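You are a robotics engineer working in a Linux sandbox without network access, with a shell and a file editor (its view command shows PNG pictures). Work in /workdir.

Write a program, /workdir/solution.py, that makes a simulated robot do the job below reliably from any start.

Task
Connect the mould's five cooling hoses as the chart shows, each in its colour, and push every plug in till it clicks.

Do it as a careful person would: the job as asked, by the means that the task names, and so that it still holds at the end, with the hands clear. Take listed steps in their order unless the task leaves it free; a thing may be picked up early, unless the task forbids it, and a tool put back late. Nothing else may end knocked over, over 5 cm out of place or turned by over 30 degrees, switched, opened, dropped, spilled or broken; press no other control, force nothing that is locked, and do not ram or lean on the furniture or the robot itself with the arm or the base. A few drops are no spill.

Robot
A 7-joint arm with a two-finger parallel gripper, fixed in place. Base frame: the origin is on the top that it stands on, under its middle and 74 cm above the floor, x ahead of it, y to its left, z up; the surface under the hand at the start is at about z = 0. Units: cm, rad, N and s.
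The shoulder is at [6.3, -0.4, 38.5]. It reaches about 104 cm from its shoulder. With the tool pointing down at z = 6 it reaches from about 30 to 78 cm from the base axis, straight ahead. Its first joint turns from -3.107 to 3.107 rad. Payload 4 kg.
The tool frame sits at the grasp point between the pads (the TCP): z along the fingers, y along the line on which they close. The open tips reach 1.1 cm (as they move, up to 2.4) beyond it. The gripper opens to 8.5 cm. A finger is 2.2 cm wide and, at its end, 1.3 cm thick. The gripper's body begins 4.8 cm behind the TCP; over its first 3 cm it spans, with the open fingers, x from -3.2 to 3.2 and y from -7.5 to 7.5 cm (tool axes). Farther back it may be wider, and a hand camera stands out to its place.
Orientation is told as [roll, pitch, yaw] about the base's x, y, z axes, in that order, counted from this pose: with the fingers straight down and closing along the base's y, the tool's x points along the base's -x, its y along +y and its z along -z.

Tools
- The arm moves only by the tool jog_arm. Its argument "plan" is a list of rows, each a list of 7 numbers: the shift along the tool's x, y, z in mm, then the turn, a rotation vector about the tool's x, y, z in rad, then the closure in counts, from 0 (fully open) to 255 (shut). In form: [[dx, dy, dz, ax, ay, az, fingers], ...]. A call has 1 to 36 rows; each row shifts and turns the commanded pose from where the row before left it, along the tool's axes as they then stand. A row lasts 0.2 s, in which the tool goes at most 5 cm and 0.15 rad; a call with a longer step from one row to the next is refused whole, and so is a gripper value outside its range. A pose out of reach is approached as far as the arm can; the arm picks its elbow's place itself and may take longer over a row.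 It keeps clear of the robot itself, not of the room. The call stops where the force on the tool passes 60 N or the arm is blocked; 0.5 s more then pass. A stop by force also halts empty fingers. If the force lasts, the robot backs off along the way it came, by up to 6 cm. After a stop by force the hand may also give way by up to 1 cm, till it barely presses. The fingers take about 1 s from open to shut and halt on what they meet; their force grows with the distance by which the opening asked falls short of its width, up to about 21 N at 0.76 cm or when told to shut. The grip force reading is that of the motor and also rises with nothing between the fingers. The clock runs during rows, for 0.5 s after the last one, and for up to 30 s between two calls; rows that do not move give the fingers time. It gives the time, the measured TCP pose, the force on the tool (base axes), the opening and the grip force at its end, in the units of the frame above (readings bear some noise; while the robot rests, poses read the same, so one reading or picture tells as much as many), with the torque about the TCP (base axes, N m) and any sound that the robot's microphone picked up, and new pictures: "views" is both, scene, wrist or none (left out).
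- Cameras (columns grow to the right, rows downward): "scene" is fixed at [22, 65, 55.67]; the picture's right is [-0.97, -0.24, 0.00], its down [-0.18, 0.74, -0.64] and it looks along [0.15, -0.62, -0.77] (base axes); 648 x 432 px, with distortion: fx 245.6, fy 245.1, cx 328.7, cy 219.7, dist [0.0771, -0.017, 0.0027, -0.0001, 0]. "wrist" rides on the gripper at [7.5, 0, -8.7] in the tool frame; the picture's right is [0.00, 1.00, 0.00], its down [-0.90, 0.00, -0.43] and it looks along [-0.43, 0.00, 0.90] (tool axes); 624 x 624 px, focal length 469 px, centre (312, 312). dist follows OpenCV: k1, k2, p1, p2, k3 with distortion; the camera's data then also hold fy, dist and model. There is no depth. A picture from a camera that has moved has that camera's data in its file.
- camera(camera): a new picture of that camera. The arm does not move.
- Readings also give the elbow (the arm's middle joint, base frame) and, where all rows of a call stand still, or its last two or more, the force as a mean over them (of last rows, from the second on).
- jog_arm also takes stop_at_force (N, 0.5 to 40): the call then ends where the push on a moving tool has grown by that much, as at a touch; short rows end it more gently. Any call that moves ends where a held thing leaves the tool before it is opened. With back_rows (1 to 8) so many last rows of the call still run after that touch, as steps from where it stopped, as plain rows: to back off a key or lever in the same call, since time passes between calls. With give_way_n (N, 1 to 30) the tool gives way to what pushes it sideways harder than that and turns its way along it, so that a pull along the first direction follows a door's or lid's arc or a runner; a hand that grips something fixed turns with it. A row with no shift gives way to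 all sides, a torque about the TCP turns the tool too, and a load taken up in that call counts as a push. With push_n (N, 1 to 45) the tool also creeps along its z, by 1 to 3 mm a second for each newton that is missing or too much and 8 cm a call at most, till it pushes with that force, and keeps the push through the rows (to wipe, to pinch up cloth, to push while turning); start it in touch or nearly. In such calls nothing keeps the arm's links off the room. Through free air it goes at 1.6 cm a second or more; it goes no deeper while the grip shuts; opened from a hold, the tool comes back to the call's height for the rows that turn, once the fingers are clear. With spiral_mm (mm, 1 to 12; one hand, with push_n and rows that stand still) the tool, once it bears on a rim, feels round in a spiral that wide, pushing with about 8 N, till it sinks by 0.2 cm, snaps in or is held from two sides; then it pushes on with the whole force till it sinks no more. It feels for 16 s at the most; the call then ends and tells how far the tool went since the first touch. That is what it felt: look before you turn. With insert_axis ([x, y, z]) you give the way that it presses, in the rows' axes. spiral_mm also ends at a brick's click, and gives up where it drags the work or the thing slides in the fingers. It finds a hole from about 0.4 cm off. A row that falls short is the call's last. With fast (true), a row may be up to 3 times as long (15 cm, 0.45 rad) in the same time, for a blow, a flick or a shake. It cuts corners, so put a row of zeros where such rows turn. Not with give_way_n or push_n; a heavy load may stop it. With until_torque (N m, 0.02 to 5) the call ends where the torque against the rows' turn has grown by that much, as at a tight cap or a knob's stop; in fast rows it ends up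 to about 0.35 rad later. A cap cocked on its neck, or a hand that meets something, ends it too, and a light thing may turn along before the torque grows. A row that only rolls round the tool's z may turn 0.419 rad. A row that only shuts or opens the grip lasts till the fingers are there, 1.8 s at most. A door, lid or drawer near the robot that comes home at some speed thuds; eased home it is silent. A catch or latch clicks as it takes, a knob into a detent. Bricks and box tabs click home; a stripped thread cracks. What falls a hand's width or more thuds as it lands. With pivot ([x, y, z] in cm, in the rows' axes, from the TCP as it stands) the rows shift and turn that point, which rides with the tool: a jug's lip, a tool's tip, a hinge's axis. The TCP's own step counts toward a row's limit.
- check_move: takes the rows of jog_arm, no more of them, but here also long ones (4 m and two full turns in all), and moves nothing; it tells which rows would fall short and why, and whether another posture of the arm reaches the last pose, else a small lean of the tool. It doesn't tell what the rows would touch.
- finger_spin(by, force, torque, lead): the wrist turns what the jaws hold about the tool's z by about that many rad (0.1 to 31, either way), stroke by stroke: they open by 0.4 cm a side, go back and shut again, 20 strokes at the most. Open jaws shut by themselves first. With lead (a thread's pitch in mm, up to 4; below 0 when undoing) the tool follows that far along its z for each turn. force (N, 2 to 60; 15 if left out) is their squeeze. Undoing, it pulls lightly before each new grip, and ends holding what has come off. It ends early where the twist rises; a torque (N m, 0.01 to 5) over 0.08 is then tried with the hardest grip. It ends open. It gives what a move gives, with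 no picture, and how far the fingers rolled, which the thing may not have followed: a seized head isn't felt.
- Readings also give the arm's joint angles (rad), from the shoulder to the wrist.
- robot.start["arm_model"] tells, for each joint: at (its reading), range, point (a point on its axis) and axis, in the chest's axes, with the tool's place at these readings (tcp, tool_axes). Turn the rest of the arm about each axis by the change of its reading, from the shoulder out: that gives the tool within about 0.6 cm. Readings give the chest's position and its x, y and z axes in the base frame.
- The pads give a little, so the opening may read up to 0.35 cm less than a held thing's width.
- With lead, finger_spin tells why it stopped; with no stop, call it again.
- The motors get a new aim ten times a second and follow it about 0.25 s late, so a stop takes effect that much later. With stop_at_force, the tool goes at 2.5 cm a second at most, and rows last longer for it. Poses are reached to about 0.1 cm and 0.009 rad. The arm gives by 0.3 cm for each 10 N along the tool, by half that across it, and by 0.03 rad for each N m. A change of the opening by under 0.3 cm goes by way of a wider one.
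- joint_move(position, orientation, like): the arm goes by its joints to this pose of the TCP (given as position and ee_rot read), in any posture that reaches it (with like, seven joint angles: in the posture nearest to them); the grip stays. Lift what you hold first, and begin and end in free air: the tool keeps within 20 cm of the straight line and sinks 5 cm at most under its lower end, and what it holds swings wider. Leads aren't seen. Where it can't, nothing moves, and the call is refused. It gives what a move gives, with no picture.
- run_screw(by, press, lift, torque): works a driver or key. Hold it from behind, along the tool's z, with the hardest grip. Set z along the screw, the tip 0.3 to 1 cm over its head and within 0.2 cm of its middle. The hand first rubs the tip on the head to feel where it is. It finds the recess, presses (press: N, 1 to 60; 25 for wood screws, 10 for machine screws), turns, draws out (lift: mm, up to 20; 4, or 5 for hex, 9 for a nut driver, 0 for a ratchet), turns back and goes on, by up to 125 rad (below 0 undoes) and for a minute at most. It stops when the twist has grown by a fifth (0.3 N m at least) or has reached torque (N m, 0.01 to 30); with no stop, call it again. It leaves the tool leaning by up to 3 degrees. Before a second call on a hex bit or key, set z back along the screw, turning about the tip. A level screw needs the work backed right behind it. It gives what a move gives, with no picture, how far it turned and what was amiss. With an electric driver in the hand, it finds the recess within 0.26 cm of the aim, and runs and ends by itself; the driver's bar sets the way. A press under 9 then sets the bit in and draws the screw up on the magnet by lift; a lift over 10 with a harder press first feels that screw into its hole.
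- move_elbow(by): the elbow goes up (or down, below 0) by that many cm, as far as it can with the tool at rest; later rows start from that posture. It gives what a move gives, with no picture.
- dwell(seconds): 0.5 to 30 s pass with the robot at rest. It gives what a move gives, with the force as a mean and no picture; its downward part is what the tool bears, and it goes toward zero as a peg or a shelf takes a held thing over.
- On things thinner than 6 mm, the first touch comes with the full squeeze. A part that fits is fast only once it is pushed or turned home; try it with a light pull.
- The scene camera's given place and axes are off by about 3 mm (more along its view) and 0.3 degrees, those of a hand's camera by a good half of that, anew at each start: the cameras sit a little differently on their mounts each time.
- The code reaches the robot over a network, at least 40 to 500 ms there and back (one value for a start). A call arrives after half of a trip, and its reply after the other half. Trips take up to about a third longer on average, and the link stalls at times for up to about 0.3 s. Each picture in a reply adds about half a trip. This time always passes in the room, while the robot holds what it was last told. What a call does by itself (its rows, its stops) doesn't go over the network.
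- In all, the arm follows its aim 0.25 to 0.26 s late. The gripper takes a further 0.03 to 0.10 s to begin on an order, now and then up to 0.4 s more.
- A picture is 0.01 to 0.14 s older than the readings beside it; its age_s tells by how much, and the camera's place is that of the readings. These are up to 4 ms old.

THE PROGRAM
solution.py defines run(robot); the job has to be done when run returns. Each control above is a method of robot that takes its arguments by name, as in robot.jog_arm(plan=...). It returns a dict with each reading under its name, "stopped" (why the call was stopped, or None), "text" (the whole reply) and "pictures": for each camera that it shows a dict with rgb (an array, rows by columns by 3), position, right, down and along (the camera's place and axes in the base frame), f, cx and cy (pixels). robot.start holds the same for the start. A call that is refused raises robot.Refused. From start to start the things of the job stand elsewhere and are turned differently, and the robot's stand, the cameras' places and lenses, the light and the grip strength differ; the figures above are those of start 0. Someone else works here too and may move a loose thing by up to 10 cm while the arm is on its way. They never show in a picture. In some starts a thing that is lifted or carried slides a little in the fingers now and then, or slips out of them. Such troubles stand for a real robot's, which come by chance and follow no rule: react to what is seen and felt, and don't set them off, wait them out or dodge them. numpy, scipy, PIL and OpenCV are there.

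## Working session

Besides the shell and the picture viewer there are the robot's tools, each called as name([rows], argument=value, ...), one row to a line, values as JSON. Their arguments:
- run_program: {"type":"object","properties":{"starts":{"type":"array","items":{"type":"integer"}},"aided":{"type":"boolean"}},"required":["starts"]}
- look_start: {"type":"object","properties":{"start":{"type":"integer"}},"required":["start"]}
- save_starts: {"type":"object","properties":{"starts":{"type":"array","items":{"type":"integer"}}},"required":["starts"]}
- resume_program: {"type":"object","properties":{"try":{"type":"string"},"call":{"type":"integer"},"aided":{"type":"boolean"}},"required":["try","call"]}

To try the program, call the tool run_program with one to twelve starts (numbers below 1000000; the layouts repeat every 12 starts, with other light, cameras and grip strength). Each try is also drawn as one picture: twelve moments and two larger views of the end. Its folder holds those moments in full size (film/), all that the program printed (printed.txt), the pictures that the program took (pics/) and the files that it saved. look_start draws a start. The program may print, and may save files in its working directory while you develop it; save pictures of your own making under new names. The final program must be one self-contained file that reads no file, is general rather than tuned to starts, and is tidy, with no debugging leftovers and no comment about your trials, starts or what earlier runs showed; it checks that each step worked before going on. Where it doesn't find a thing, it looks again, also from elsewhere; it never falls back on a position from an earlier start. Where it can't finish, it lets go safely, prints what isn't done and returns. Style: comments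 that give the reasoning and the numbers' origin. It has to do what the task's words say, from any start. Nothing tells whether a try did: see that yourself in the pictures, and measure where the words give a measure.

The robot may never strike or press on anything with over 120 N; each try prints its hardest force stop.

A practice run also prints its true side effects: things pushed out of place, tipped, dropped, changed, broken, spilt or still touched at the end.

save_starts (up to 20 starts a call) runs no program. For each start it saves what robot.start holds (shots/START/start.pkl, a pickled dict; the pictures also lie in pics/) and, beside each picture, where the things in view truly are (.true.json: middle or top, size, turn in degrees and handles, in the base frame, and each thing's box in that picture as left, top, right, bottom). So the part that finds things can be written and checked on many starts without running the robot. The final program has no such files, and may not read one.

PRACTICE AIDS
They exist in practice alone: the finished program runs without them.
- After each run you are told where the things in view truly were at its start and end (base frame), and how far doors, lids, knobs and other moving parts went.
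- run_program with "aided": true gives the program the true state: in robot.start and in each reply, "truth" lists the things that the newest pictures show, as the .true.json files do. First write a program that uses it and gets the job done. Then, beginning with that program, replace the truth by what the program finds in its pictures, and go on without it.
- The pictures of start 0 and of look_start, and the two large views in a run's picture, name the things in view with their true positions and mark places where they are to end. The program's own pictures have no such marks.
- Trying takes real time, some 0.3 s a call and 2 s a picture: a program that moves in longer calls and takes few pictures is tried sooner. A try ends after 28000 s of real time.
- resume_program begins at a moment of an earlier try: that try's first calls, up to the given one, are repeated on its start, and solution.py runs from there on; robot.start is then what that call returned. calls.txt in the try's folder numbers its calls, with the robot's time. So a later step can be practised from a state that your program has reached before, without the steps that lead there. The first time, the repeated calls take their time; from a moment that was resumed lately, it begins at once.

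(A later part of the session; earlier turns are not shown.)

```bash
cd /workdir/dev; cat p1_geom.py p2_arm.py
```

```text
"""Connect the mould's five cooling hoses as the chart shows.

The hand camera finds the sockets, the plugs and the run of each hose. A plug is
taken with the fingers leaning towards its tip, so that it can be stood upright
over its socket with the hose leaving freely behind it, and is pushed in till it
snaps. Units are cm, rad and N unless a name says otherwise.
"""
import contextlib
import itertools
import math
from collections import Counter, namedtuple

import cv2
import numpy as np
from scipy.optimize import least_squares
from scipy.spatial import cKDTree
from scipy.spatial.transform import Rotation

# ---------------------------------------------------------------- the job

# The chart, in working order. The hand works from the bench's front, so the hoses of
# the back row go in first, then the one that crosses the rows, then the front row.
STAGES = ((("blue", "B", "3"), ("red", "D", "5")),
          (("red", "C", "2"),),
          (("blue", "A", "6"), ("black", "4", "1")))
CHART = [line for stage in STAGES for line in stage]
COLOURS = ("red", "blue", "black")

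# Sizes of the parts, measured with the hand camera.
HOSE_LENGTH = {"red": 50.0, "blue": 42.0, "black": 26.0}  # between the plugs
HOSE_RADIUS = 0.4
# With one plug seated, the other comes to rest this far from it, and dips by this angle.
TAIL = {"red": (40.0, 0.0), "blue": (31.0, 0.4), "black": (15.0, 1.5)}
PLUG_LENGTH, SLEEVE_END, HEX_END = 5.4, 3.1, 4.0  # counted from the hose's end
SLEEVE_RADIUS, HEX_RADIUS, NIPPLE_RADIUS = 0.75, 0.85, 0.4
BORE_RADIUS, SOCKET_RADIUS = 0.42, 1.0
# Socket mouths in their block's frame: u along the bench away from the manifold,
# v across it to the front, z over the bench.
MOULD = {"5": (-5.5, -2.8, 10.3), "3": (0.5, -2.8, 10.3), "2": (5.5, -2.8, 10.3),
         "6": (-5.5, 2.8, 10.3), "4": (0.5, 2.8, 10.3), "1": (5.5, 2.8, 10.3)}
MANIFOLD = {"D": (-2.8, -2.8, 7.8), "B": (2.8, -2.8, 7.8),
            "C": (-2.8, 2.8, 7.8), "A": (2.8, 2.8, 7.8)}

UP = np.array([0.0, 0.0, 1.0])
FINGERS_DOWN = np.diag([-1.0, 1.0, -1.0])  # the tool's axes at roll = pitch = yaw = 0
WIDE = 8.5  # the gripper's full opening


class Stuck(Exception):
    """A step can't be done from here; the message says which."""


class NoWay(Stuck):
    """The arm can't get to a place; it hasn't run into anything."""


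class Caught(Stuck):
    """A held hose doesn't come along."""


def unit(v):
    v = np.asarray(v, float)
    return v / (np.linalg.norm(v, axis=-1, keepdims=True) + 1e-12)


def norm(v):
    return np.linalg.norm(v, axis=-1)


def dot(a, b):
    return np.sum(np.multiply(a, b), axis=-1)


def across(v, axis):
    """The unit vector along the part of v that is square to the axis."""
    return unit(v - axis * dot(v, axis)[..., None])


def square_to(axis):
    """Two unit vectors square to the axis and to each other."""
    helper = np.where(np.abs(axis[..., 2:]) < 0.9, UP, [1.0, 0.0, 0.0])
    first = unit(np.cross(helper, axis))
    return first, np.cross(axis, first)


def spin(vector):
    return Rotation.from_rotvec(vector).as_matrix()


def turn_between(R0, R1):
    """The rotation vector, in base axes, that takes R0 to R1."""
    return Rotation.from_matrix(R1 @ np.swapaxes(R0, -1, -2)).as_rotvec()


def heading(angle):
    return np.stack([np.cos(angle), np.sin(angle), np.zeros_like(angle)], -1)


def bearing(v):
    return np.arctan2(v[..., 1], v[..., 0])


def wrap(angle):
    return (angle + math.pi) % (2 * math.pi) - math.pi


def resample(line, step):
    """Points along a polyline, at most step apart."""
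    s = np.r_[0, np.cumsum(norm(np.diff(line, axis=0)))]
    t = np.linspace(0, s[-1], max(2, int(math.ceil(s[-1] / step)) + 1))
    return np.stack([np.interp(t, s, c) for c in np.transpose(line)], -1)


# ---------------------------------------------------------------- the arm

class Kinematics:
    """The arm's model from robot.start. All methods work on stacks of postures."""

    def __init__(self, start):
        model = start["arm_model"]
        chest, origin = np.array(start["chest axes"]).T, np.array(start["chest position"])
        self.at = np.array(model["at"])
        self.low, self.high = np.array(model["range"]).T
        self.points = np.array(model["point"]) @ chest.T + origin
        self.axes = unit(np.array(model["axis"]) @ chest.T)
        self.cross = np.array([np.cross(np.eye(3), a) for a in self.axes])
        self.tcp = chest @ model["tcp"] + origin
        self.tool = Rotation.from_matrix(chest @ np.array(model["tool_axes"]).T).as_matrix()
        self.refused = []  # postures that the robot wouldn't go to

    def forward(self, q):
        """The TCP, the tool's axes, and each joint's point and axis."""
        R, shift = np.broadcast_to(np.eye(3), q.shape[:-1] + (3, 3)), 0.0
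        points, axes = [], []
        for i, K in enumerate(self.cross):
            points.append(R @ self.points[i] + shift)
            axes.append(R @ self.axes[i])
            angle = (q[..., i] - self.at[i])[..., None, None]
            R = R @ (np.eye(3) + np.sin(angle) * K + (1 - np.cos(angle)) * (K @ K))
            shift = points[i] - R @ self.points[i]
        return R @ self.tcp + shift, R @ self.tool, np.stack(points, -2), np.stack(axes, -2)

    def solve(self, p, R, q, rounds, swivel=1.0):
        """Damped Newton steps from q to the poses; swivel = 0 holds the third joint."""
        weight = np.array([1, 1, swivel, 1, 1, 1, 1])[:, None]
        for k in range(rounds + 1):
            p1, R1, points, axes = self.forward(q)
            # 30 cm, the hand's length, count as much as one radian.
            miss = np.concatenate([(p - p1) / 30, turn_between(R1, R)], -1)
            if k == rounds:
                return q, norm(miss) < 0.004
            J = weight * np.concatenate([np.cross(axes, p1[:, None] - points) / 30, axes], -1)
            damping = (0.0003 + 0.03 * np.minimum(norm(miss), 1))[:, None, None] * np.eye(6)
            step = (J @ np.linalg.solve(np.swapaxes(J, 1, 2) @ J + damping, miss[..., None]))[..., 0]
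            q = q + step * np.minimum(1, 0.7 / (norm(step) + 1e-9))[:, None]
            q[:, 3] = np.clip(q[:, 3], 0.1, 2.8)  # the elbow stays bent the same way

    def room_to_limits(self, q):
        return np.minimum(q - self.low, self.high - q).min(-1)

    def strain(self, q):
        """A price for postures near a joint's limit or with the elbow swung out."""
        return 6 * np.maximum(0, 0.35 - self.room_to_limits(q)) + 0.5 * np.abs(q[..., 2])

    def slide(self, q, p, R):
        """The postures at three steps of the straight ways from q to the poses, and which
        of these ways stay in reach."""
        q = np.broadcast_to(q, (len(p), 7))
        p0, R0 = self.forward(q)[:2]
        turn, steps, good = turn_between(R0, R), [], True
        for t in (1 / 3, 2 / 3, 1.0):
            q, reached = self.solve(p0 + t * (p - p0), spin(t * turn) @ R0, q, 6)
            good = good & reached & (self.room_to_limits(q) > 0.08) & (q[:, 3] > 0.2)
            steps.append(q)
        return np.stack(steps, 1), good

    def postures(self, p, R):
        """Elbow-up postures for a stack of poses, and the pose that each one is for."""
        swivels = np.array([0.0, -0.6, 0.6])
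        owner = np.repeat(np.arange(len(p)), len(swivels))
        p, R, swivel = p[owner], R[owner], np.tile(swivels, len(p))
        wrist = p - 31 * R[:, :, 2] - self.points[1]  # the wrist is 31 cm behind the TCP
        q = np.tile([0.0, 0.7, 0.0, 1.4, 0.0, 1.0, 0.0], (len(p), 1))
        q[:, 0], q[:, 2] = bearing(wrist) + 0.5 * swivel, swivel
        q[:, 6] = -bearing(np.einsum("nij,ni->nj", self.forward(q)[1], R[:, :, 0]))
        q, reached = self.solve(p, R, q, 22, swivel=0.0)
        flipped = q * [1, 1, 1, 1, 1, -1, 1] + [0, 0, 0, 0, math.pi, 0, math.pi]
        q, owner, reached = wrap(np.r_[q, flipped]), np.r_[owner, owner], np.r_[reached, reached]
        good = reached & (self.room_to_limits(q) > 0.05) & (q[:, 3] > 0.25)
        return q[good], owner[good]


def tip_reach(opening):
    """How far the fingertips stand beyond the TCP: they swing on 5.75 cm links."""
    return math.sqrt(5.75 ** 2 - (opening / 2 - 0.57) ** 2) - 3.32


def finger_balls(opening):
    """Balls (x, y, z, radius in tool axes) that fill the two fingers and their links."""
    y, z = opening / 2, tip_reach(opening)
    one = [(x, y + 0.6, z - back, 0.6) for x in (-0.55, 0.55) for back in (0.55, 1.5, 2.5)]
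    one += [(0, y + 1.2, z - 3.6, 1.35), (0, y + 2.0, z - 5.0, 1.35), (0, y + 0.8, z - 5.2, 1.9),
            (0, y / 2 + 4.1, z / 2 - 6.1, 1.2), (0, 5.7, -7.1, 1.2), (0, y / 2 + 1.0, -5.5, 2.1)]
    one = np.array(one)
    return np.r_[one, one * [1, -1, 1, 1]]


# The rest of the hand: palm, body, plug box, camera and its arm, wrist module, wrist.
HAND_BALLS = np.array([
    (0, -1.8, -8.5, 3.0), (0, 1.8, -8.5, 3.0), (0, 0, -11.5, 4.0), (-4.4, 0, -9.6, 2.1),
    (-4.4, 0, -12, 2.1), (8.1, 0, -9.9, 2.1), (5.3, 0, -11.3, 1.3), (5.3, -3, -14.7, 2.2),
    (5.3, 0, -14.7, 2.2), (5.3, 3, -14.7, 2.2), (0, 0, -15.5, 4.3), (0, 0, -20, 4.5),
    (0, 0, -25, 5.0), (0, 0, -31, 6.0)])


class Room:
    """What the arm must keep off: upright rounded boxes, the bench, and the hoses."""

    def __init__(self, boxes=(), hoses=()):
        self.boxes = list(boxes)
        self.hoses = (cKDTree(hoses[:, :3]), hoses[:, 3]) if len(hoses) else None

    def add(self, centre, half, yaw=0.0, radius=0.0):
        self.boxes.append((np.float32(centre), np.float32(half), np.float32(spin(UP * yaw)), radius))

    def distance(self, points):
        """From points to the nearest box, the bench left aside."""
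        flat = np.ascontiguousarray(points.reshape(-1, 3).T, np.float32)
        nearest = np.full(flat.shape[1], np.inf, np.float32)
        for centre, half, axes, radius in self.boxes:
            out = np.abs(axes.T @ (flat - centre[:, None])) - half[:, None]
            outside = np.sqrt(np.square(np.maximum(out, 0)).sum(0))
            nearest = np.minimum(nearest, outside + np.minimum(out.max(0), 0) - radius)
        return nearest.reshape(points.shape[:-1])

    def clearance(self, centres, radii):
        """The gap from each ball to the nearest hard thing."""
        return np.minimum(self.distance(centres), centres[..., 2]) - radii

    def hose_gap(self, centres, radii):
        """The gap from each ball to the nearest hose or loose plug; 3 cm is far enough."""
        if self.hoses is None:
            return np.full(centres.shape[:-1], 3.0)
        tree, thickness = self.hoses
        far, index = tree.query(centres, distance_upper_bound=10.0)
        return np.minimum(far - np.r_[thickness, 0][index] - radii, 3.0)


def robot_room():
    """The parts of the robot that stand still."""
    room = Room()
    room.add((0, 4, 5), (12.5, 18, 5.5))  # its plate
    room.add((6, 0, 24), (0, 0, 15), radius=5.5)  # the arm's foot and shoulder
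    room.add((-5, 17.5, 70), (0, 0, 60), radius=4.0)  # the pole on the plate
    room.add((-5, 17.5, 100), (0, 0, 35), radius=9.5)  # high up, the robot keeps this far from it
    return room


def place(balls, p, R):
    """The centres of balls that ride on the tool, at a stack of poses."""
    return p[..., None, :] + balls[:, :3] @ np.swapaxes(R, -1, -2)


Pose = namedtuple("Pose", "p R q")  # the TCP, the tool's axes and the joint angles
Route = namedtuple("Route", "price path index")  # index tells to which of the goals it leads
# The point that a held hose leads to, how far from there it lets the hand go, and how much
# it is drawn that way rather than hanging down.
Tether = namedtuple("Tether", "point reach draw")
WAYS_OUT = np.r_[[UP], [heading(turn) * math.cos(rise) + UP * math.sin(rise)
                        for rise in (0.15, 0.7, 1.15) for turn in np.radians(np.arange(0, 360, 30))]]


class Planner:
    """Finds clear ways through a room for the hand at an opening, and for a plug in it.

    front is the direction in which there is room for detours."""

    def __init__(self, kin, room, front, opening, held=None, tether=None):
        self.kin, self.room, self.held, self.tether = kin, room, held, tether
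        self.hand = self.balls = np.r_[finger_balls(opening), HAND_BALLS]
        if held:
            self.balls = np.r_[self.hand, np.c_[held.at(np.array([0.5, 2.5, 4.7])), [0.8] * 3]]
        self.bows = np.array([(0, 0, 0), (0, 0, 8), (0, 0, 18), (0, 0, 30), (0, 12, 4), (12, 8, 10),
                              (-12, 8, 10)]) @ np.array([np.cross(front, UP), front, UP])

    def gaps(self, q):
        """For postures, the least gap to hard things and the least gap to hoses."""
        p, R, joints, _ = self.kin.forward(q)
        shoulder, elbow, wrist = (joints[..., i, None, :] for i in (1, 3, 5))
        upper = shoulder + (elbow - shoulder) * np.array([[0.5], [0.75], [1.0]])
        fore = elbow + (wrist - elbow) * np.array([[0.25], [0.5], [0.75]])
        centres = np.concatenate([place(self.balls, p, R), upper, fore], -2)
        radii = np.r_[self.balls[:, 3], 5.5, 5.5, 7.0, 6.0, 6.0, 6.0]
        soft = self.room.hose_gap(centres[..., :len(self.hand), :], self.hand[:, 3])
        return self.room.clearance(centres, radii).min(-1), soft.min(-1)

    def way_out(self, q, length, liked):
        """The clearest straight shift near the liked direction and the posture at its end, or None."""
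        p, R = self.kin.forward(q)[:2]
        steps, good = self.kin.slide(q, p + length * WAYS_OUT, R)
        hard, soft = self.gaps(steps)
        good &= hard.min(1) > min(0.5, self.gaps(q)[0] - 0.2)
        merit = np.minimum(hard, 2).sum(1) + 0.4 * np.minimum(soft, 1.5).sum(1) + 4 * WAYS_OUT @ unit(liked)
        best = np.where(good, merit, -np.inf).argmax()
        return (length * WAYS_OUT[best], steps[best, -1]) if good[best] else None

    def bands(self, starts, goals, bows, knots=13):
        """Smooth joint paths on which the TCP bows out of the straight line by a vector."""
        t, starts = np.linspace(0, 1, knots)[:, None], np.broadcast_to(starts, goals.shape)
        q = starts[:, None] + (goals - starts)[:, None] * t
        p0, p1 = self.kin.forward(starts)[0][:, None], self.kin.forward(goals)[0][:, None]
        way = p0 + (p1 - p0) * (t * t * (3 - 2 * t)) + bows[:, None] * np.sin(math.pi * t) ** 0.8
        for k in range(10):
            if k < 7:
                q[:, 1:-1] = (q[:, :-2] + 2 * q[:, 1:-1] + q[:, 2:]) / 4
            p, _, points, axes = self.kin.forward(q[:, 1:-1])
            J = np.cross(axes, p[..., None, :] - points)
            miss = (way[:, 1:-1] - p)[..., None]
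            step = (J @ np.linalg.solve(np.swapaxes(J, -1, -2) @ J + 30 * np.eye(3), miss))[..., 0]
            q[:, 1:-1] = np.clip(q[:, 1:-1] + step, self.kin.low + 0.08, self.kin.high - 0.08)
        between = (q[:, :-1] + q[:, 1:]) / 2
        return np.insert(q, np.arange(1, knots), between, axis=1)

    def path_prices(self, paths):
        """Joint travel plus a price for brushing hoses; infinite near anything hard."""
        hard, soft = self.gaps(paths)
        # 2.5 cm to spare is wanted and half of it needed, but the ends may lie closer to something.
        slope = 0.4 * np.arange(paths.shape[1])
        short = np.minimum(2.5, np.minimum(hard[:, :1] + slope, hard[:, -1:] + slope[::-1])) - hard
        clear = (short < 1.25) & (hard > np.minimum(0.4, hard[:, :1] - 0.1))
        for posture in self.kin.refused:
            clear[:, 2:] &= norm(paths[:, 2:] - posture) > 0.3
        price = 0.6 * norm(np.diff(paths, axis=1)).sum(1) + 0.5 * np.maximum(0, short).sum(1)
        price += 0.35 * np.maximum(0, 1.5 - soft[:, 1:-1]).sum(1)
        if self.tether:
            p, R = self.kin.forward(paths)[:2]
            away = self.tether.point - p
            price += 0.4 * np.maximum(0, norm(away) - self.tether.reach).sum(1)
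            if self.held:
                price += 0.02 * np.maximum(0, p[..., 2] - 24).sum(1)  # that would lift the tail
                # The hose's bearing round the plug: at half a turn it would wind round the hand.
                pull = np.einsum("...ij,...i->...j", R, self.tether.draw * unit(away * [1, 1, 0]) - 0.7 * UP)
                wound = np.unwrap(np.arctan2(pull[..., 1], pull @ across(UP, self.held.axis)), axis=1)
                price += 0.3 * np.maximum(0, np.abs(wound) - 2.3).sum(1)
        return np.where(clear.all(1), price, np.inf)

    def direct(self, start, goals):
        index = np.repeat(np.arange(len(goals)), len(self.bows))
        return self.bands(start, goals[index], np.resize(self.bows, (len(index), 3))), index

    def roundabout(self, start, goals):
        """Paths by way of postures with the wrist 75 cm up and 55 cm out, where it can turn freely."""
        index = np.repeat(np.arange(len(goals)), 5)
        raised = np.tile([0, 0.65, 0, 0.8], (len(index), 1))
        raised[:, 0] = np.clip(goals[index, 0] + np.resize([-1, -0.5, 0, 0.5, 1], len(index)), -3, 3)
        starts = np.tile(start, (len(index), 1))
        corners = [starts, np.c_[raised, starts[:, 4:]], np.c_[raised, goals[index, 4:]], goals[index]]
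        legs = [np.linspace(a, b, 15, axis=1)[:, 1:] for a, b in zip(corners, corners[1:])]
        return np.concatenate([starts[:, None], *legs], 1), index

    def plan(self, start, goals, prices):
        """The cheapest clear Route to one of the goal postures, or None."""
        least, best = 0.6 * norm(goals - start) + prices, None
        order = np.argsort(least)[:24]
        for kind in (self.direct,) if self.tether else (self.direct, self.roundabout):
            for first in range(0, len(order), 4):
                some = order[first:first + 4]
                if best and best.price < least[some[0]] + (2 if kind == self.direct else 6):
                    break
                paths, index = kind(start, goals[some])
                total = self.path_prices(paths) + prices[some[index]]
                if total.min() < (best.price if best else np.inf):
                    best = Route(total.min(), paths[total.argmin()], some[index[total.argmin()]])
        return best

    def route(self, start, p, R, prices=0.0, near=None):
        """The Route to the handiest of a stack of poses, or None; near is a posture to keep close to."""
        if near is None:
            goals, owner = self.kin.postures(p, R)
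        else:
            steps, good = self.kin.slide(near, p, R)
            goals, owner = steps[good, -1], np.flatnonzero(good)
        if not len(goals):
            return None
        hard, soft = self.gaps(goals)
        price = (prices + np.zeros(len(p)))[owner] + self.kin.strain(goals) + np.maximum(0, 2 - soft)
        clear = (hard > 1.5) & (soft > 1.5) if near is None else hard > 0.5
        route = self.plan(start, goals[clear], price[clear])
        return route and route._replace(index=owner[clear][route.index])


class Arm:
    """Moves the robot and keeps its latest readings."""

    def __init__(self, robot):
        self.robot = robot
        self.kin = Kinematics(robot.start)
        self.closure = 0
        self.read(robot.start)

    def read(self, reply):
        self.p = np.array(reply["position"], float)
        self.R = Rotation.from_euler("xyz", reply["ee_rot"]).as_matrix() @ FINGERS_DOWN
        self.q = np.array(reply["joint angles"], float)
        self.opening = reply["opening"]
        self.heard = str(reply.get("heard", ""))
        self.stopped = reply["stopped"]
        log_reply(self, reply)

    # Short straight moves, by jog_arm.

    def rows_to(self, p, R, step):
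        turn = self.R.T @ turn_between(self.R, R)
        count = min(30, max(1, math.ceil(max(norm(p - self.p) / step, norm(turn) / 0.1))))
        return [[*(10 * (self.R @ spin(turn * i / count)).T @ (p - self.p) / count),
                 *(turn / count), self.closure] for i in range(count)]

    def jog(self, rows, **options):
        self.read(self.robot.jog_arm(plan=[[float(v) for v in row] for row in rows], **options))

    def still(self, count):
        return [[0, 0, 0, 0, 0, 0, self.closure]] * count

    def line(self, p, R=None, step=2.0, rest=0, **options):
        """Straight to a pose, step cm a row, then stand still for some rows."""
        self.jog(self.rows_to(p, self.R if R is None else R, step) + self.still(rest), **options)

    def nudge(self, shift, **options):
        """Make up for what a move fell short by."""
        self.line(self.p + shift, rest=1, **options)

    def draw(self, p, R=None):
        """Move a held hose by feel. It weighs under 1 N, so 15 N mean that it is caught."""
        self.line(p, R, step=1.0, stop_at_force=15)
        if self.stopped:
            raise (Caught("the hose is caught") if "force" in self.stopped else self.halt())

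    def halt(self):
        return Stuck(f"the arm stopped: {self.stopped.split(';')[0]}")

    def fingers(self, opening):
        self.closure = int(round(np.clip(255 * (1 - opening / 8.55), 0, 255)))
        self.jog(self.still(1))

    # Long moves, planned in joint space and run by joint_move.

    def follow(self, path, by_feel=False):
        """Run a path in as few joint moves as keep within 1.5 cm of it.

        by_feel draws the hand along in short legs; the joint moves then only set the elbow."""
        marks = np.array([(0, 0, 2), (8, 0, -10), (0, 0, -31)], float)  # fingertips, camera, wrist
        p, R = self.kin.forward(path)[:2]
        planned = place(marks, p, R)
        here = 0
        longest = reach = 3 if by_feel else len(path)
        while here < len(path) - 1:
            for there in range(min(len(path) - 1, here + reach), here, -1):
                straight = np.linspace(path[here], path[there], 2 * (there - here) + 1)
                swept = place(marks, *self.kin.forward(straight)[:2])
                if norm(swept[:, None] - planned[here:there + 1]).max(-1).min(0).max() < 1.5:
                    break
            if by_feel:
                self.draw(p[there], R[there])
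            angles = Rotation.from_matrix(R[there] @ FINGERS_DOWN).as_euler("xyz")
            try:
                self.read(self.robot.joint_move(position=p[there].tolist(), orientation=angles.tolist(),
                                                like=path[there].tolist()))
            except self.robot.Refused as why:
                log('joint_move refused', here, there, path[there], str(why)[:150])
                if there == here + 1:
                    self.kin.refused.append(path[there])
                    raise NoWay("the arm refused a move") from None
                reach = (there - here) // 2
                continue
            if self.stopped:
                raise self.halt()
            here, reach = there, longest

    def travel(self, find, by_feel=False):
        """Follow the Route that find gives for the present posture; another, if one is refused."""
        for _ in range(4):
            route = find(self.q)
            if route is None:
                break
            try:
                self.follow(route.path, by_feel)
                return route
            except NoWay:
                continue
        raise NoWay("there is no clear way for the arm")
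```

```bash
cd /workdir/dev; cat p3_view.py p5_hold.py p6_station.py
```

```text
# ---------------------------------------------------------------- pictures

def ramp(x, zero, one):
    return np.clip((x - zero) / (one - zero), 0, 1)


def lookup(image, uv):
    """Bilinear values of an image at pixel positions; 0 outside it."""
    flat = np.zeros((-(-uv[..., 0].size // 1024) * 1024, 2), np.float32)
    flat[:uv[..., 0].size] = np.clip(uv.reshape(-1, 2), -9, 9999)
    values = cv2.remap(image, flat.reshape(-1, 1024, 2), None, cv2.INTER_LINEAR)
    return values.reshape(len(flat), -1)[:uv[..., 0].size].reshape(uv.shape[:-1] + image.shape[2:])


class View:
    """A picture of the hand camera: its place, and how much each pixel is of each colour."""

    def __init__(self, picture, mount, opening):
        self.given = (np.array(picture["position"], float), Rotation.from_matrix(
            np.column_stack([picture["right"], picture["down"], picture["along"]])).as_matrix())
        self.f = picture["f"]
        self.age = picture.get("age_s")  # DEBUG
        self.centre = np.array([picture["cx"], picture["cy"]]) - 0.5
        self.size = np.array(picture["rgb"].shape[1::-1])
        self.correct(mount.error)
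        self.open, self.sight = self.clear_of_fingers(mount, opening), None
        rgb = cv2.GaussianBlur(picture["rgb"].astype(np.float32), (0, 0), 0.6) / 255
        # The bench is grey, so the weakly coloured pixels tell the cast and the exposure.
        top = rgb.max(2)
        grey = (top - rgb.min(2) < 0.22 * top) & (top > 0.2) & (top < 0.95) & (self.open > 0)
        cast = np.median(rgb[grey], axis=0) if grey.sum() > 500 else np.full(3, 0.6, np.float32)
        self.rgb = np.minimum(rgb * (cast.mean() / cast), np.maximum(rgb, cast.mean() / cast.max()))
        r, g, b = np.moveaxis(self.rgb, -1, 0)
        top = self.rgb.max(2) + 0.04
        red = ramp((r - np.maximum(g, b)) / top, 0.22, 0.46)
        blue = ramp((b - r) / top, 0.26, 0.52)
        brass = ramp((np.minimum(r, 1.15 * g) - b) / top, 0.09, 0.26) * ramp(g / (r + 0.01), 0.5, 0.66)
        black = ramp(top / cast.mean(), 0.74, 0.5) * (1 - np.maximum(np.maximum(red, blue), brass))
        self.maps = {"red": red, "blue": blue, "black": black, "brass": brass}
        for name, image in self.maps.items():
            self.maps[name] = (image * self.open).astype(np.float32)
        # Brass as round blobs, with the highlights on it filled in.
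        filled = cv2.morphologyEx(self.maps["brass"], cv2.MORPH_CLOSE, np.ones((7, 7)))
        self.maps["fitting"] = cv2.GaussianBlur(filled, (0, 0), 2.5)

    def correct(self, error):
        eye, axes = self.given
        self.eye, self.axes = eye + axes @ error[:3], axes @ spin(error[3:])

    def clear_of_fingers(self, mount, opening):
        mask = np.ones(self.size[::-1], np.uint8)
        balls = HAND_BALLS[:0] if opening is None else np.r_[finger_balls(opening), HAND_BALLS[:2]]
        for (x, y, depth), radius in zip((balls[:, :3] - mount.place) @ mount.axes, balls[:, 3]):
            if depth > 4:
                u, v = self.centre + self.f * np.array([x, y]) / depth
                cv2.circle(mask, (int(u), int(v)), int(self.f * (radius + 0.4) / depth), 0, -1)
        return mask.astype(np.float32)

    def depth(self, points):
        return (points - self.eye) @ self.axes[:, 2]

    def project(self, points):
        local = (points - self.eye) @ self.axes
        return self.centre + self.f * local[..., :2] / np.maximum(local[..., 2:], 1.0)

    def rays(self, uv):
        xy = (np.asarray(uv, float) - self.centre) / self.f
        return unit(np.concatenate([xy, np.ones_like(xy[..., :1])], -1) @ self.axes.T)

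    def on_level(self, uv, z):
        ray = self.rays(uv)
        return self.eye + ray * (z - self.eye[2]) / np.minimum(ray[..., 2:], -0.05)

    def at(self, name, points):
        return lookup(self.maps[name], self.project(points))

    def hide_behind(self, blocks):
        """Note for each pixel how deep the camera sees before it meets one of the blocks."""
        rays = self.rays(np.stack(np.meshgrid(*(np.arange(1, n, 3) for n in self.size)), -1))
        far = np.full(rays.shape[:2], 999.0)
        for centre, half, axes, _ in blocks:
            faces = (np.array([-half, half]) - (self.eye - centre) @ axes) / (rays @ axes + 1e-9)[..., None, :]
            enter, leave = faces.min(-2).max(-1), faces.max(-2).min(-1)
            far = np.where((enter < leave) & (enter > 0), np.minimum(far, enter), far)
        self.sight = cv2.resize((far * (rays @ self.axes[:, 2])).astype(np.float32), tuple(self.size),
                                interpolation=cv2.INTER_NEAREST)

    def shows(self, points, uv=None):
        uv = self.project(points) if uv is None else uv
        seen = lookup(self.open, uv)
        return seen if self.sight is None else seen * (self.depth(points) < lookup(self.sight, uv) + 0.3)


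class Mount:
    """Where the camera sits on the tool, and the error of that: a shift and a turn."""

    def __init__(self, arm, picture):
        self.place = arm.R.T @ (np.array(picture["position"]) - arm.p)
        axes = np.column_stack([picture["right"], picture["down"], picture["along"]])
        self.axes = Rotation.from_matrix(arm.R.T @ axes).as_matrix()
        self.error = np.zeros(6)

    def poses(self, eyes, targets, downs):
        """Tool poses that aim the camera at the targets, the picture's foot towards downs."""
        along = unit(targets - eyes)
        down = across(downs, along)
        R = np.stack([np.cross(down, along), down, along + 0 * down], -1) @ self.axes.T
        return eyes - R @ self.place, R


# ---------------------------------------------------------------- the sockets

MANIFOLD_U = -25.0  # the manifold's middle from the mould's, near enough for a first look
SOCKET_PATTERN = {**MOULD, **{k: (u + MANIFOLD_U, v, z) for k, (u, v, z) in MANIFOLD.items()}}


def block_sockets(block, pose):
    x, y, yaw = pose
    return {name: spin(UP * yaw) @ at + (x, y, 0) for name, at in block.items()}


def ring_map(view, corner, cell, cells, z):
    """How much each cell of a level grid looks like a brass disc on other ground."""
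    x, y = np.meshgrid(*(corner[i] + cell * np.arange(cells) for i in (0, 1)))
    brass = view.at("brass", np.stack([x, y, np.full_like(x, z)], -1))
    k = np.arange(-math.ceil(2.4 / cell), math.ceil(2.4 / cell) + 1) * cell
    r = np.hypot(k[:, None], k)
    inner, outer = (r > 0.45) & (r < 1.0), (r > 1.7) & (r < 2.4)
    kernel = inner / inner.sum() - 1.5 * outer / outer.sum()
    return np.clip(cv2.filter2D(brass, -1, kernel.astype(np.float32)), 0, 0.6) / 0.6


def match_pattern(view, pattern, middle, span, yaws, slack):
    """The pose at which the most sockets of a pattern lie on brass discs, and its score."""
    cell = 0.25
    cells = int(2 * (span + 32) / cell)
    corner = np.asarray(middle[:2]) - (span + 32)
    wide = np.ones((2 * int(slack / cell) + 1,) * 2, np.uint8)
    rings = {z: cv2.dilate(ring_map(view, corner, cell, cells, z), wide)
             for z in {at[2] for at in pattern.values()}}
    stride, edge, best = (2 if slack else 1), int(32 / cell), (-1.0, None)
    for yaw in yaws:
        total = 0.0
        for name, at in block_sockets(pattern, (0, 0, yaw)).items():
            i, j = np.round(at[:2] / cell).astype(int) + edge
            ring = rings[pattern[name][2]]
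            total = total + ring[j:j + cells - 2 * edge:stride, i:i + cells - 2 * edge:stride]
        row, column = np.unravel_index(total.argmax(), total.shape)
        if total.max() > best[0]:
            best = (total.max(), (*(corner + cell * (edge + stride * np.array([column, row]))), yaw))
    return best[1], best[0] / len(pattern)


def sight_station(view):
    """Rough poses of the mould and the manifold in a picture from above, and a score of 0 to 1."""
    middle = view.on_level(view.centre, 9.0)
    pose, score = match_pattern(view, SOCKET_PATTERN, middle, 45, np.radians(np.arange(0, 360, 2)), 0.5)
    yaws = pose[2] + np.radians(np.arange(-8, 8.1, 1))
    mould = match_pattern(view, MOULD, pose, 2, yaws, 0)[0]
    manifold = match_pattern(view, MANIFOLD, pose[:2] + MANIFOLD_U * heading(pose[2])[:2], 3, yaws, 0)[0]
    return mould, manifold, score


def find_bore(view, guess, span):
    """The pixel at the middle of a socket's bore, or None where it isn't plainly seen.

    Seen square on, a bore mirrors the lamp; only those that show dark are used."""
    rim = heading(np.linspace(0, 2 * math.pi, 24, endpoint=False))
    if view.shows(guess + 1.3 * rim).min() < 0.9:
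        return None
    k = np.linspace(-span, span, 2 * int(span / 0.05) + 1)
    centres = guess + np.stack(np.meshgrid(k, k, [0.0]), -1).reshape(-1, 1, 3)
    inside, outside = (lookup(view.rgb[..., 0], view.project(centres + r * rim)) for r in (0.25, 0.62))
    best = (np.percentile(outside, 15, axis=1) - np.percentile(inside, 85, axis=1)).argmax()
    dark, light, middle = np.median(inside[best]), np.percentile(outside[best], 15), centres[best, 0]
    if light < 1.4 * dark + 0.05 or view.at("brass", middle + 0.7 * rim).mean() < 0.35:
        return None
    # Along each spoke, the edge is where the bore has turned half as light as its surround.
    radii = np.linspace(0.2, 0.62, 22)
    for _ in range(2):
        spokes = lookup(view.rgb[..., 0], view.project(middle + radii[:, None, None] * rim))
        level = (spokes - dark) / np.maximum(spokes[-4:].mean(0) - dark, 0.05)
        edge = radii[0] + (radii[1] - radii[0]) * ramp(level, 0.7, 0.3).sum(0)
        middle = middle + 2 * (edge[:, None] * rim).mean(0)
    return view.project(middle) if edge.std() < 0.05 and abs(edge.mean() - BORE_RADIUS) < 0.1 else None


def calibrate(views, mould, manifold):
    """Fit the camera's mounting error and both blocks' poses to the bores in all views.

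    Gives the error, the poses, the sockets, and the name of each sighted bore that fits."""
    def sockets(x):
        found = {**block_sockets(MOULD, x[6:9]), **block_sockets(MANIFOLD, x[9:12])}
        return {name: at + UP * x[12] for name, at in found.items()}

    def misses(x, marks):
        for view in views:
            view.correct(x[:6])
        at = sockets(x)
        return np.array([views[i].project(at[name]) - uv for i, name, uv in marks]).reshape(-1, 2)

    # The mount is said to be off by about 0.2 cm and 0.003 rad; that holds what the views leave free.
    spread = np.r_[[0.25] * 3, [0.005] * 3, [99] * 6, 0.15]
    x = first = np.r_[np.zeros(6), mould, manifold, 0.0]
    for span in (1.0, 0.4):
        marks = [(i, name, uv) for i, view in enumerate(views) for name, at in sockets(x).items()
                 for uv in [find_bore(view, at, span)] if uv is not None]
        x = least_squares(lambda y: np.r_[misses(y, marks).ravel() / 0.5, (y - first) / spread], x,
                          loss="soft_l1", x_scale=np.minimum(spread, 0.1)).x
        off = norm(misses(x, marks))
    fitting = [name for (_, name, _), miss in zip(marks, off) if miss < 2.0]
    log('calibrate', len(marks), len(fitting), 'rms %.2f' % np.sqrt(np.mean(np.minimum(off, 2) ** 2)), 'err', x[:3], x[3:6] * 1000, 'dz %.2f' % x[12])
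    return x[:6], x[6:9], x[9:12], sockets(x), fitting


# ---------------------------------------------------------------- ways to hold

# The pads are 2.2 cm wide and end 2.35 cm beyond the TCP when nearly shut. On a leaning
# hand this corner of them is the one that reaches down round a plug.
PAD_CORNER = np.array([-1.1, 0.0, 2.35])
READY = 2.3  # the opening on the way in: 0.4 cm to spare on each side of a sleeve
PLUG_GRIP, HOSE_GRIP = 2 * SLEEVE_RADIUS, 2 * HOSE_RADIUS
LEANS = np.radians([45, 35, 55, 25, 12, 0])  # of the fingers towards the tip, from square on
ROLLS = np.radians(np.r_[0:360:15, -6, 6])  # round the plug, from straight above


def holds(room, points, axes, leans, rolls, deepest):
    """Tool poses that put the pads on a round thing at one of the points, clear of what it lies on.

    Gives the poses, and for each its point's index, its lean and how far the pads reach
    past the thing's axis."""
    index, lean, roll = (grid.ravel() for grid in np.meshgrid(np.arange(len(points)), leans, rolls))
    axis, cos, sin = axes[index], np.cos(lean)[:, None], np.sin(lean)[:, None]
    below = across(-UP + [1e-3, 0, 0], axis)
    inward = below * np.cos(roll)[:, None] + np.cross(axis, below) * np.sin(roll)[:, None]
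    x, z = axis * cos - inward * sin, axis * sin + inward * cos
    R = np.stack([x, np.cross(z, x), z], -1)
    # The pads' other corner may lead by 1.5 cm at most, or it would land on the socket, and
    # where they touch the plug by 0.85 cm, or they would bear on its hex.
    touching = np.minimum(2.2 * cos, 0.75 * cos / np.maximum(sin, 1e-3))
    p = points[index] + axis * np.minimum(0, np.minimum(1.5 - 2.2 * cos, 0.85 - touching)) - R @ PAD_CORNER
    corners = np.array([(x, y * (READY / 2 + 1.3), PAD_CORNER[2]) for x in (-1.1, 1.1) for y in (-1, 1)])
    corners, steep = place(corners, p, R), np.maximum(-inward[:, 2], 1e-3)
    depth = np.minimum(deepest, (corners[..., 2].min(1) - 0.13) / steep)
    depth += np.minimum(0, room.distance(corners + (inward * depth[:, None])[:, None]).min(1) - 0.13) / steep
    fits = depth > 0.2
    return (p + inward * depth[:, None])[fits], R[fits], index[fits], lean[fits], depth[fits]


def crowding(room, p, R, backs=(0.0, 1.2, 3.0, 7.0)):
    """A price for what is near the hand as it comes in along its fingers; infinite if it can't."""
    fingers = finger_balls(READY)
    between = np.array([(x, y, z, 0.5) for x in (-0.5, 0.5) for y in (-0.6, 0.6) for z in (0.7, 1.7)])
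    balls = np.r_[between, fingers, HAND_BALLS]
    pads = balls[:, 3] < 0.7
    centres = place(balls, p[:, None] - np.array(backs)[:, None] * R[:, None, :, 2], R[:, None])
    # The pads are placed to a millimetre or two, and are meant to come down to the bench.
    hard = (np.minimum(room.distance(centres) + 0.45 * pads, centres[..., 2] + 0.9 * pads) - balls[:, 3]).min((1, 2))
    soft = room.hose_gap(centres, balls[:, 3]).min(1)
    # The hand may brush a hose aside, but the pads mustn't land on one or take it in.
    pinched, brushed = soft[:, pads].min(1), soft[:, ~pads].min(1)
    price = 2 * np.maximum(0, 1.2 - hard) + 4 * np.maximum(0, 0.4 - pinched) + np.maximum(0, 0.8 - brushed)
    return np.where((hard > 0.3) & (pinched > -0.15) & (brushed > -2.0), price, np.inf)


def plug_holds(room, plug, leans=LEANS, rolls=ROLLS):
    """The clear holds on a plug's sleeve that let it be stood in a socket, the best first."""
    p, R, _, lean, depth = holds(room, plug.at(2.2)[None], plug.axis[None], leans, rolls, 0.7)
    # At 45 degrees the hand clears the bench when taking the plug and the block when seating it.
    price = crowding(room, p, R) + 5 * np.maximum(0, 0.6 - depth) + 2 * np.abs(lean - LEANS[0])
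    order = [i for i in np.argsort(price) if price[i] < np.inf and depth[i] > 0.35]
    return p[order], R[order], price[order], lean[order]


def centred(held):
    """A plug in the tool's frame, brought into the plane between the pads as they do."""
    return Plug(held.colour, held.back * [1, 0, 1], held.axis * [1, 0, 1])


def stood_up(held, headings):
    """The tool's axes that point a held plug down, the fingers towards each of the headings."""
    inward = across(UP, held.axis)
    own = np.column_stack([held.axis, inward, np.cross(held.axis, inward)])
    flat = heading(headings)
    return np.stack([0 * flat - UP, flat, np.cross(-UP, flat)], -1) @ own.T


# ---------------------------------------------------------------- the station

class Station:
    """The mould and the manifold, found and measured, and the hoses round them as last seen."""

    # Camera places and what they aim at, in the mould's frame: two from the front and two from
    # above. The hoses run along u, so it is this difference that tells their height.
    VIEWS = (((-26, 33, 44), (-20, 8, 6)), ((-27, 3, 55), (-22, 11, 4)),
             ((5, 3, 55), (2, 11, 4)), ((5, 33, 44), (0, 8, 6)))
    MORE_VIEWS = (((22, 16, 48), (14, 6, 4)), ((-10, -10, 54), (-8, -4, 6)), ((-36, 20, 56), (-34, 8, 4)))
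    # The bores show dark, and so can be measured, from 15 to 35 degrees off their axis.
    SOCKET_VIEWS = (((0, 17, 38), (-3, 0, 10)), ((-14, 3, 41), (-12, 0, 9)), ((-21, 16, 36), (-22, 0, 8)),
                    ((12, 8, 40), (0, 0, 10)), ((-32, 10, 38), (-22, 0, 8)))

    def __init__(self, arm):
        self.arm = arm
        self.mount = Mount(arm, arm.robot.start["pictures"]["wrist"])
        self.fixed = robot_room()
        self.blocks = Room()  # the big things among those, which hide what lies behind them
        self.origin, self.axes, self.yaw = np.zeros(3), np.eye(3), 0.0
        self.sockets, self.hoses = {}, []
        self.home = set()  # the sockets whose plugs have clicked in
        self.edge = 0.0  # the bench is known to reach this far to the front

    def world(self, uvz):
        return self.origin + np.asarray(uvz, float) @ self.axes.T

    def local(self, points):
        return (points - self.origin) @ self.axes

    def room(self, without=None, near=None):
        """The room with the hoses in it, but for one of them or its part near a point."""
        bodies = [np.zeros((0, 4))]
        for hose in self.hoses:
            body = hose.body()
            if hose is not without:
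                bodies.append(body)
            elif near is not None:
                bodies.append(body[norm(body[:, :3] - near) > 8])
        room = Room(self.fixed.boxes, np.concatenate(bodies))
        for name in self.home:
            room.add(self.sockets[name] + 2 * UP, (0, 0, 1.3), radius=HEX_RADIUS)
        return room

    def planner(self, opening, without=None, held=None, tether=None):
        return Planner(self.arm.kin, self.room(without), self.axes[:, 1], opening, held, tether)

    def picture(self, fingers_hide=True):
        picture = self.arm.robot.camera(camera="wrist")["pictures"]["wrist"]
        view = View(picture, self.mount, self.arm.opening if fingers_hide else None)
        view.hide_behind(self.blocks.boxes)
        return view

    def look(self, eye, target, rolls=None):
        """A picture from near eye, as a list; it is empty if the arm can't get there."""
        outward = unit(eye * [1, 1, 0])
        shifts = np.array([0 * UP, 7 * outward, -7 * outward, -14 * outward, 8 * unit(eye - target)])
        rolls = np.arange(8) * math.pi / 4 if rolls is None else rolls
        shift, roll = np.repeat(shifts, len(rolls), 0), np.tile(rolls, len(shifts))
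        p, R = self.mount.poses(eye + shift, target, heading(self.yaw + roll))
        planner = self.planner(WIDE)
        try:
            self.arm.travel(lambda start: planner.route(start, p, R, 0.2 * norm(shift)))
        except NoWay:
            log('no way to look from', self.local(eye))
            return []
        # Wide open, the fingers leave most of the picture free. Only up here can they catch no hose.
        if self.arm.opening < WIDE - 0.5:
            self.arm.fingers(WIDE)
        return [self.picture()]

    def sweep(self, places):
        nearest = min(places, places[::-1], key=lambda order: norm(self.world(order[0][0]) - self.arm.p))
        return [view for eye, target in nearest for view in self.look(self.world(eye), self.world(target))]

    def find(self):
        """Look round from high up till the pattern of the ten sockets shows, then measure it."""
        first, best = bearing(self.arm.p), (None, None, 0.0)
        for turn, radius in ((0, 45), (-0.45, 55), (0.45, 55), (0, 65), (-0.9, 50), (0.9, 50), (-1.4, 50), (1.4, 50)):
            for view in self.look(45 * heading(first + turn) + 68 * UP, radius * heading(first + turn)):
                best = max(best, sight_station(view), key=lambda sighting: sighting[2])
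            if best[2] > 0.8:
                break
        if best[2] < 0.55:
            raise Stuck("the mould wasn't found")
        mould, manifold = best[:2]
        self.furnish(mould, manifold)
        views = self.sweep(self.VIEWS)
        for count, (eye, target) in enumerate(self.SOCKET_VIEWS, 1):
            # Different rolls tell the camera's mounting error from the blocks' places.
            views += self.look(self.world(eye), self.world(target), 2.1 * count + np.array([0, 0.7, -0.7]))
            if count >= 3:
                self.mount.error, *poses, self.sockets, fitting = calibrate(views, mould, manifold)
                if all(sum(name in block for name in fitting) >= 6 for block in (MOULD, MANIFOLD)):
                    self.furnish(*poses)
                    return views
        raise Stuck("the sockets couldn't be measured")

    def furnish(self, mould, manifold):
        """Put the blocks into the room. Their sizes are measured with the hand camera."""
        self.origin, self.yaw, self.axes = np.r_[mould[:2], 0], mould[2], spin(UP * mould[2])
        room = self.fixed = robot_room()
        room.add(self.world((0.7, 0, 4.15)), (11.7, 5.6, 4.15), self.yaw)
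        room.add(np.r_[manifold[:2], 2.9], (5.6, 5.0, 2.9), manifold[2])
        self.blocks = Room(room.boxes[:1] + room.boxes[-2:])
        for u in (-9.9, 11.3):
            room.add(self.world((u, 0, 4.2)), (1.1, 6.6, 4.2), self.yaw)  # the end plates
        room.add(self.world((-11.5, 0, 4.2)), (0.6, 3, 3), self.yaw)  # the locating ring
        room.add(self.world((-2.5, 5.9, 5.5)), (3.5, 0.4, 1.2), self.yaw)  # the latch
        room.add(np.r_[manifold[:2], 0.4], (7.5, 5.6, 0.4), manifold[2])  # the manifold's foot
        for at in {**block_sockets(MOULD, mould), **block_sockets(MANIFOLD, manifold)}.values():
            room.add(at - 2 * UP, (0.4, 0.4, 1.4), self.yaw, radius=0.6)
        # The chart, 42 cm wide and 27 high, stands loose somewhere behind the mould.
        room.add(self.world((15, -25, 14)), (30, 18, 15), self.yaw)
        room.add(self.world((0, -60, 50)), (150, 17, 60), self.yaw)  # the wall

    def due(self):
        """The hoses that may come next, each with its empty sockets: one that is begun comes first."""
        begun = [line for line in CHART if len(self.home.intersection(line)) == 1]
        stages = ([line for line in stage if self.home.isdisjoint(line)] for stage in STAGES)
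        return [(hose, [name for name in names if name not in self.home])
                for colour, *names in begun or next(filter(None, stages), []) for hose in self.hoses
                if hose.colour == colour and hose.seated < 2
                and self.home.intersection(names) == {hose.plugs[0].socket} - {None}]

    def survey(self, views=None, widely=False):
        """Trace all hoses: from more places if one is missing, from nearer if the next isn't plain."""
        views, before = views or self.sweep(self.VIEWS), self.hoses
        if not widely:
            self.read(views, before)
        if widely or len(self.hoses) < len(CHART):
            views += self.sweep(self.MORE_VIEWS)
            self.read(views, before)
        # From either side, a plug shows against the bench rather than against the dark mould.
        for ways in (((-1, 0.5, 1.2), (1, 0.5, 1.2)), ((0, 1, 1), (0, -0.2, 1))):
            hoses = [hose for hose, _ in self.due()]
            if not hoses or any(hose.plain for hose in hoses):
                break
            hose = min(hoses, key=lambda hose: hose.price)
            spot = hose.line[min(len(hose.line) - 1, round(hose.shown * len(hose.line)) + 3)]
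            for way in unit(ways) @ self.axes.T:
                views += self.look(spot + 34 * way, spot)
            self.read(views, before)

    def read(self, views, before):
        """Find the hoses in pictures, and check that no socket has lost its plug."""
        for name in sorted(self.home):
            if sum(find_bore(view, self.sockets[name], 0.3) is not None for view in views) >= 2:
                print(f"Socket {name} is empty again.")
                self.home.remove(name)
        for view in views:
            view.hide_behind(self.blocks.boxes)
            trail_maps(view)
        self.hoses = find_hoses(views, self.blocks, self.sockets, self.home, before)
        self.edge = max([self.edge] + [v for hose in self.hoses if hose.plain
                                       for _, v, z in self.local(hose.line) if abs(z) < 1])
        log_hoses(self, views)

    def astray(self, hose):
        """Whether a hose's free part lies over or behind the blocks, whose fronts are at v = 5 to 6."""
        return self.local(hose.spine()[-6 * hose.seated:])[:, 1].min() < 3
```

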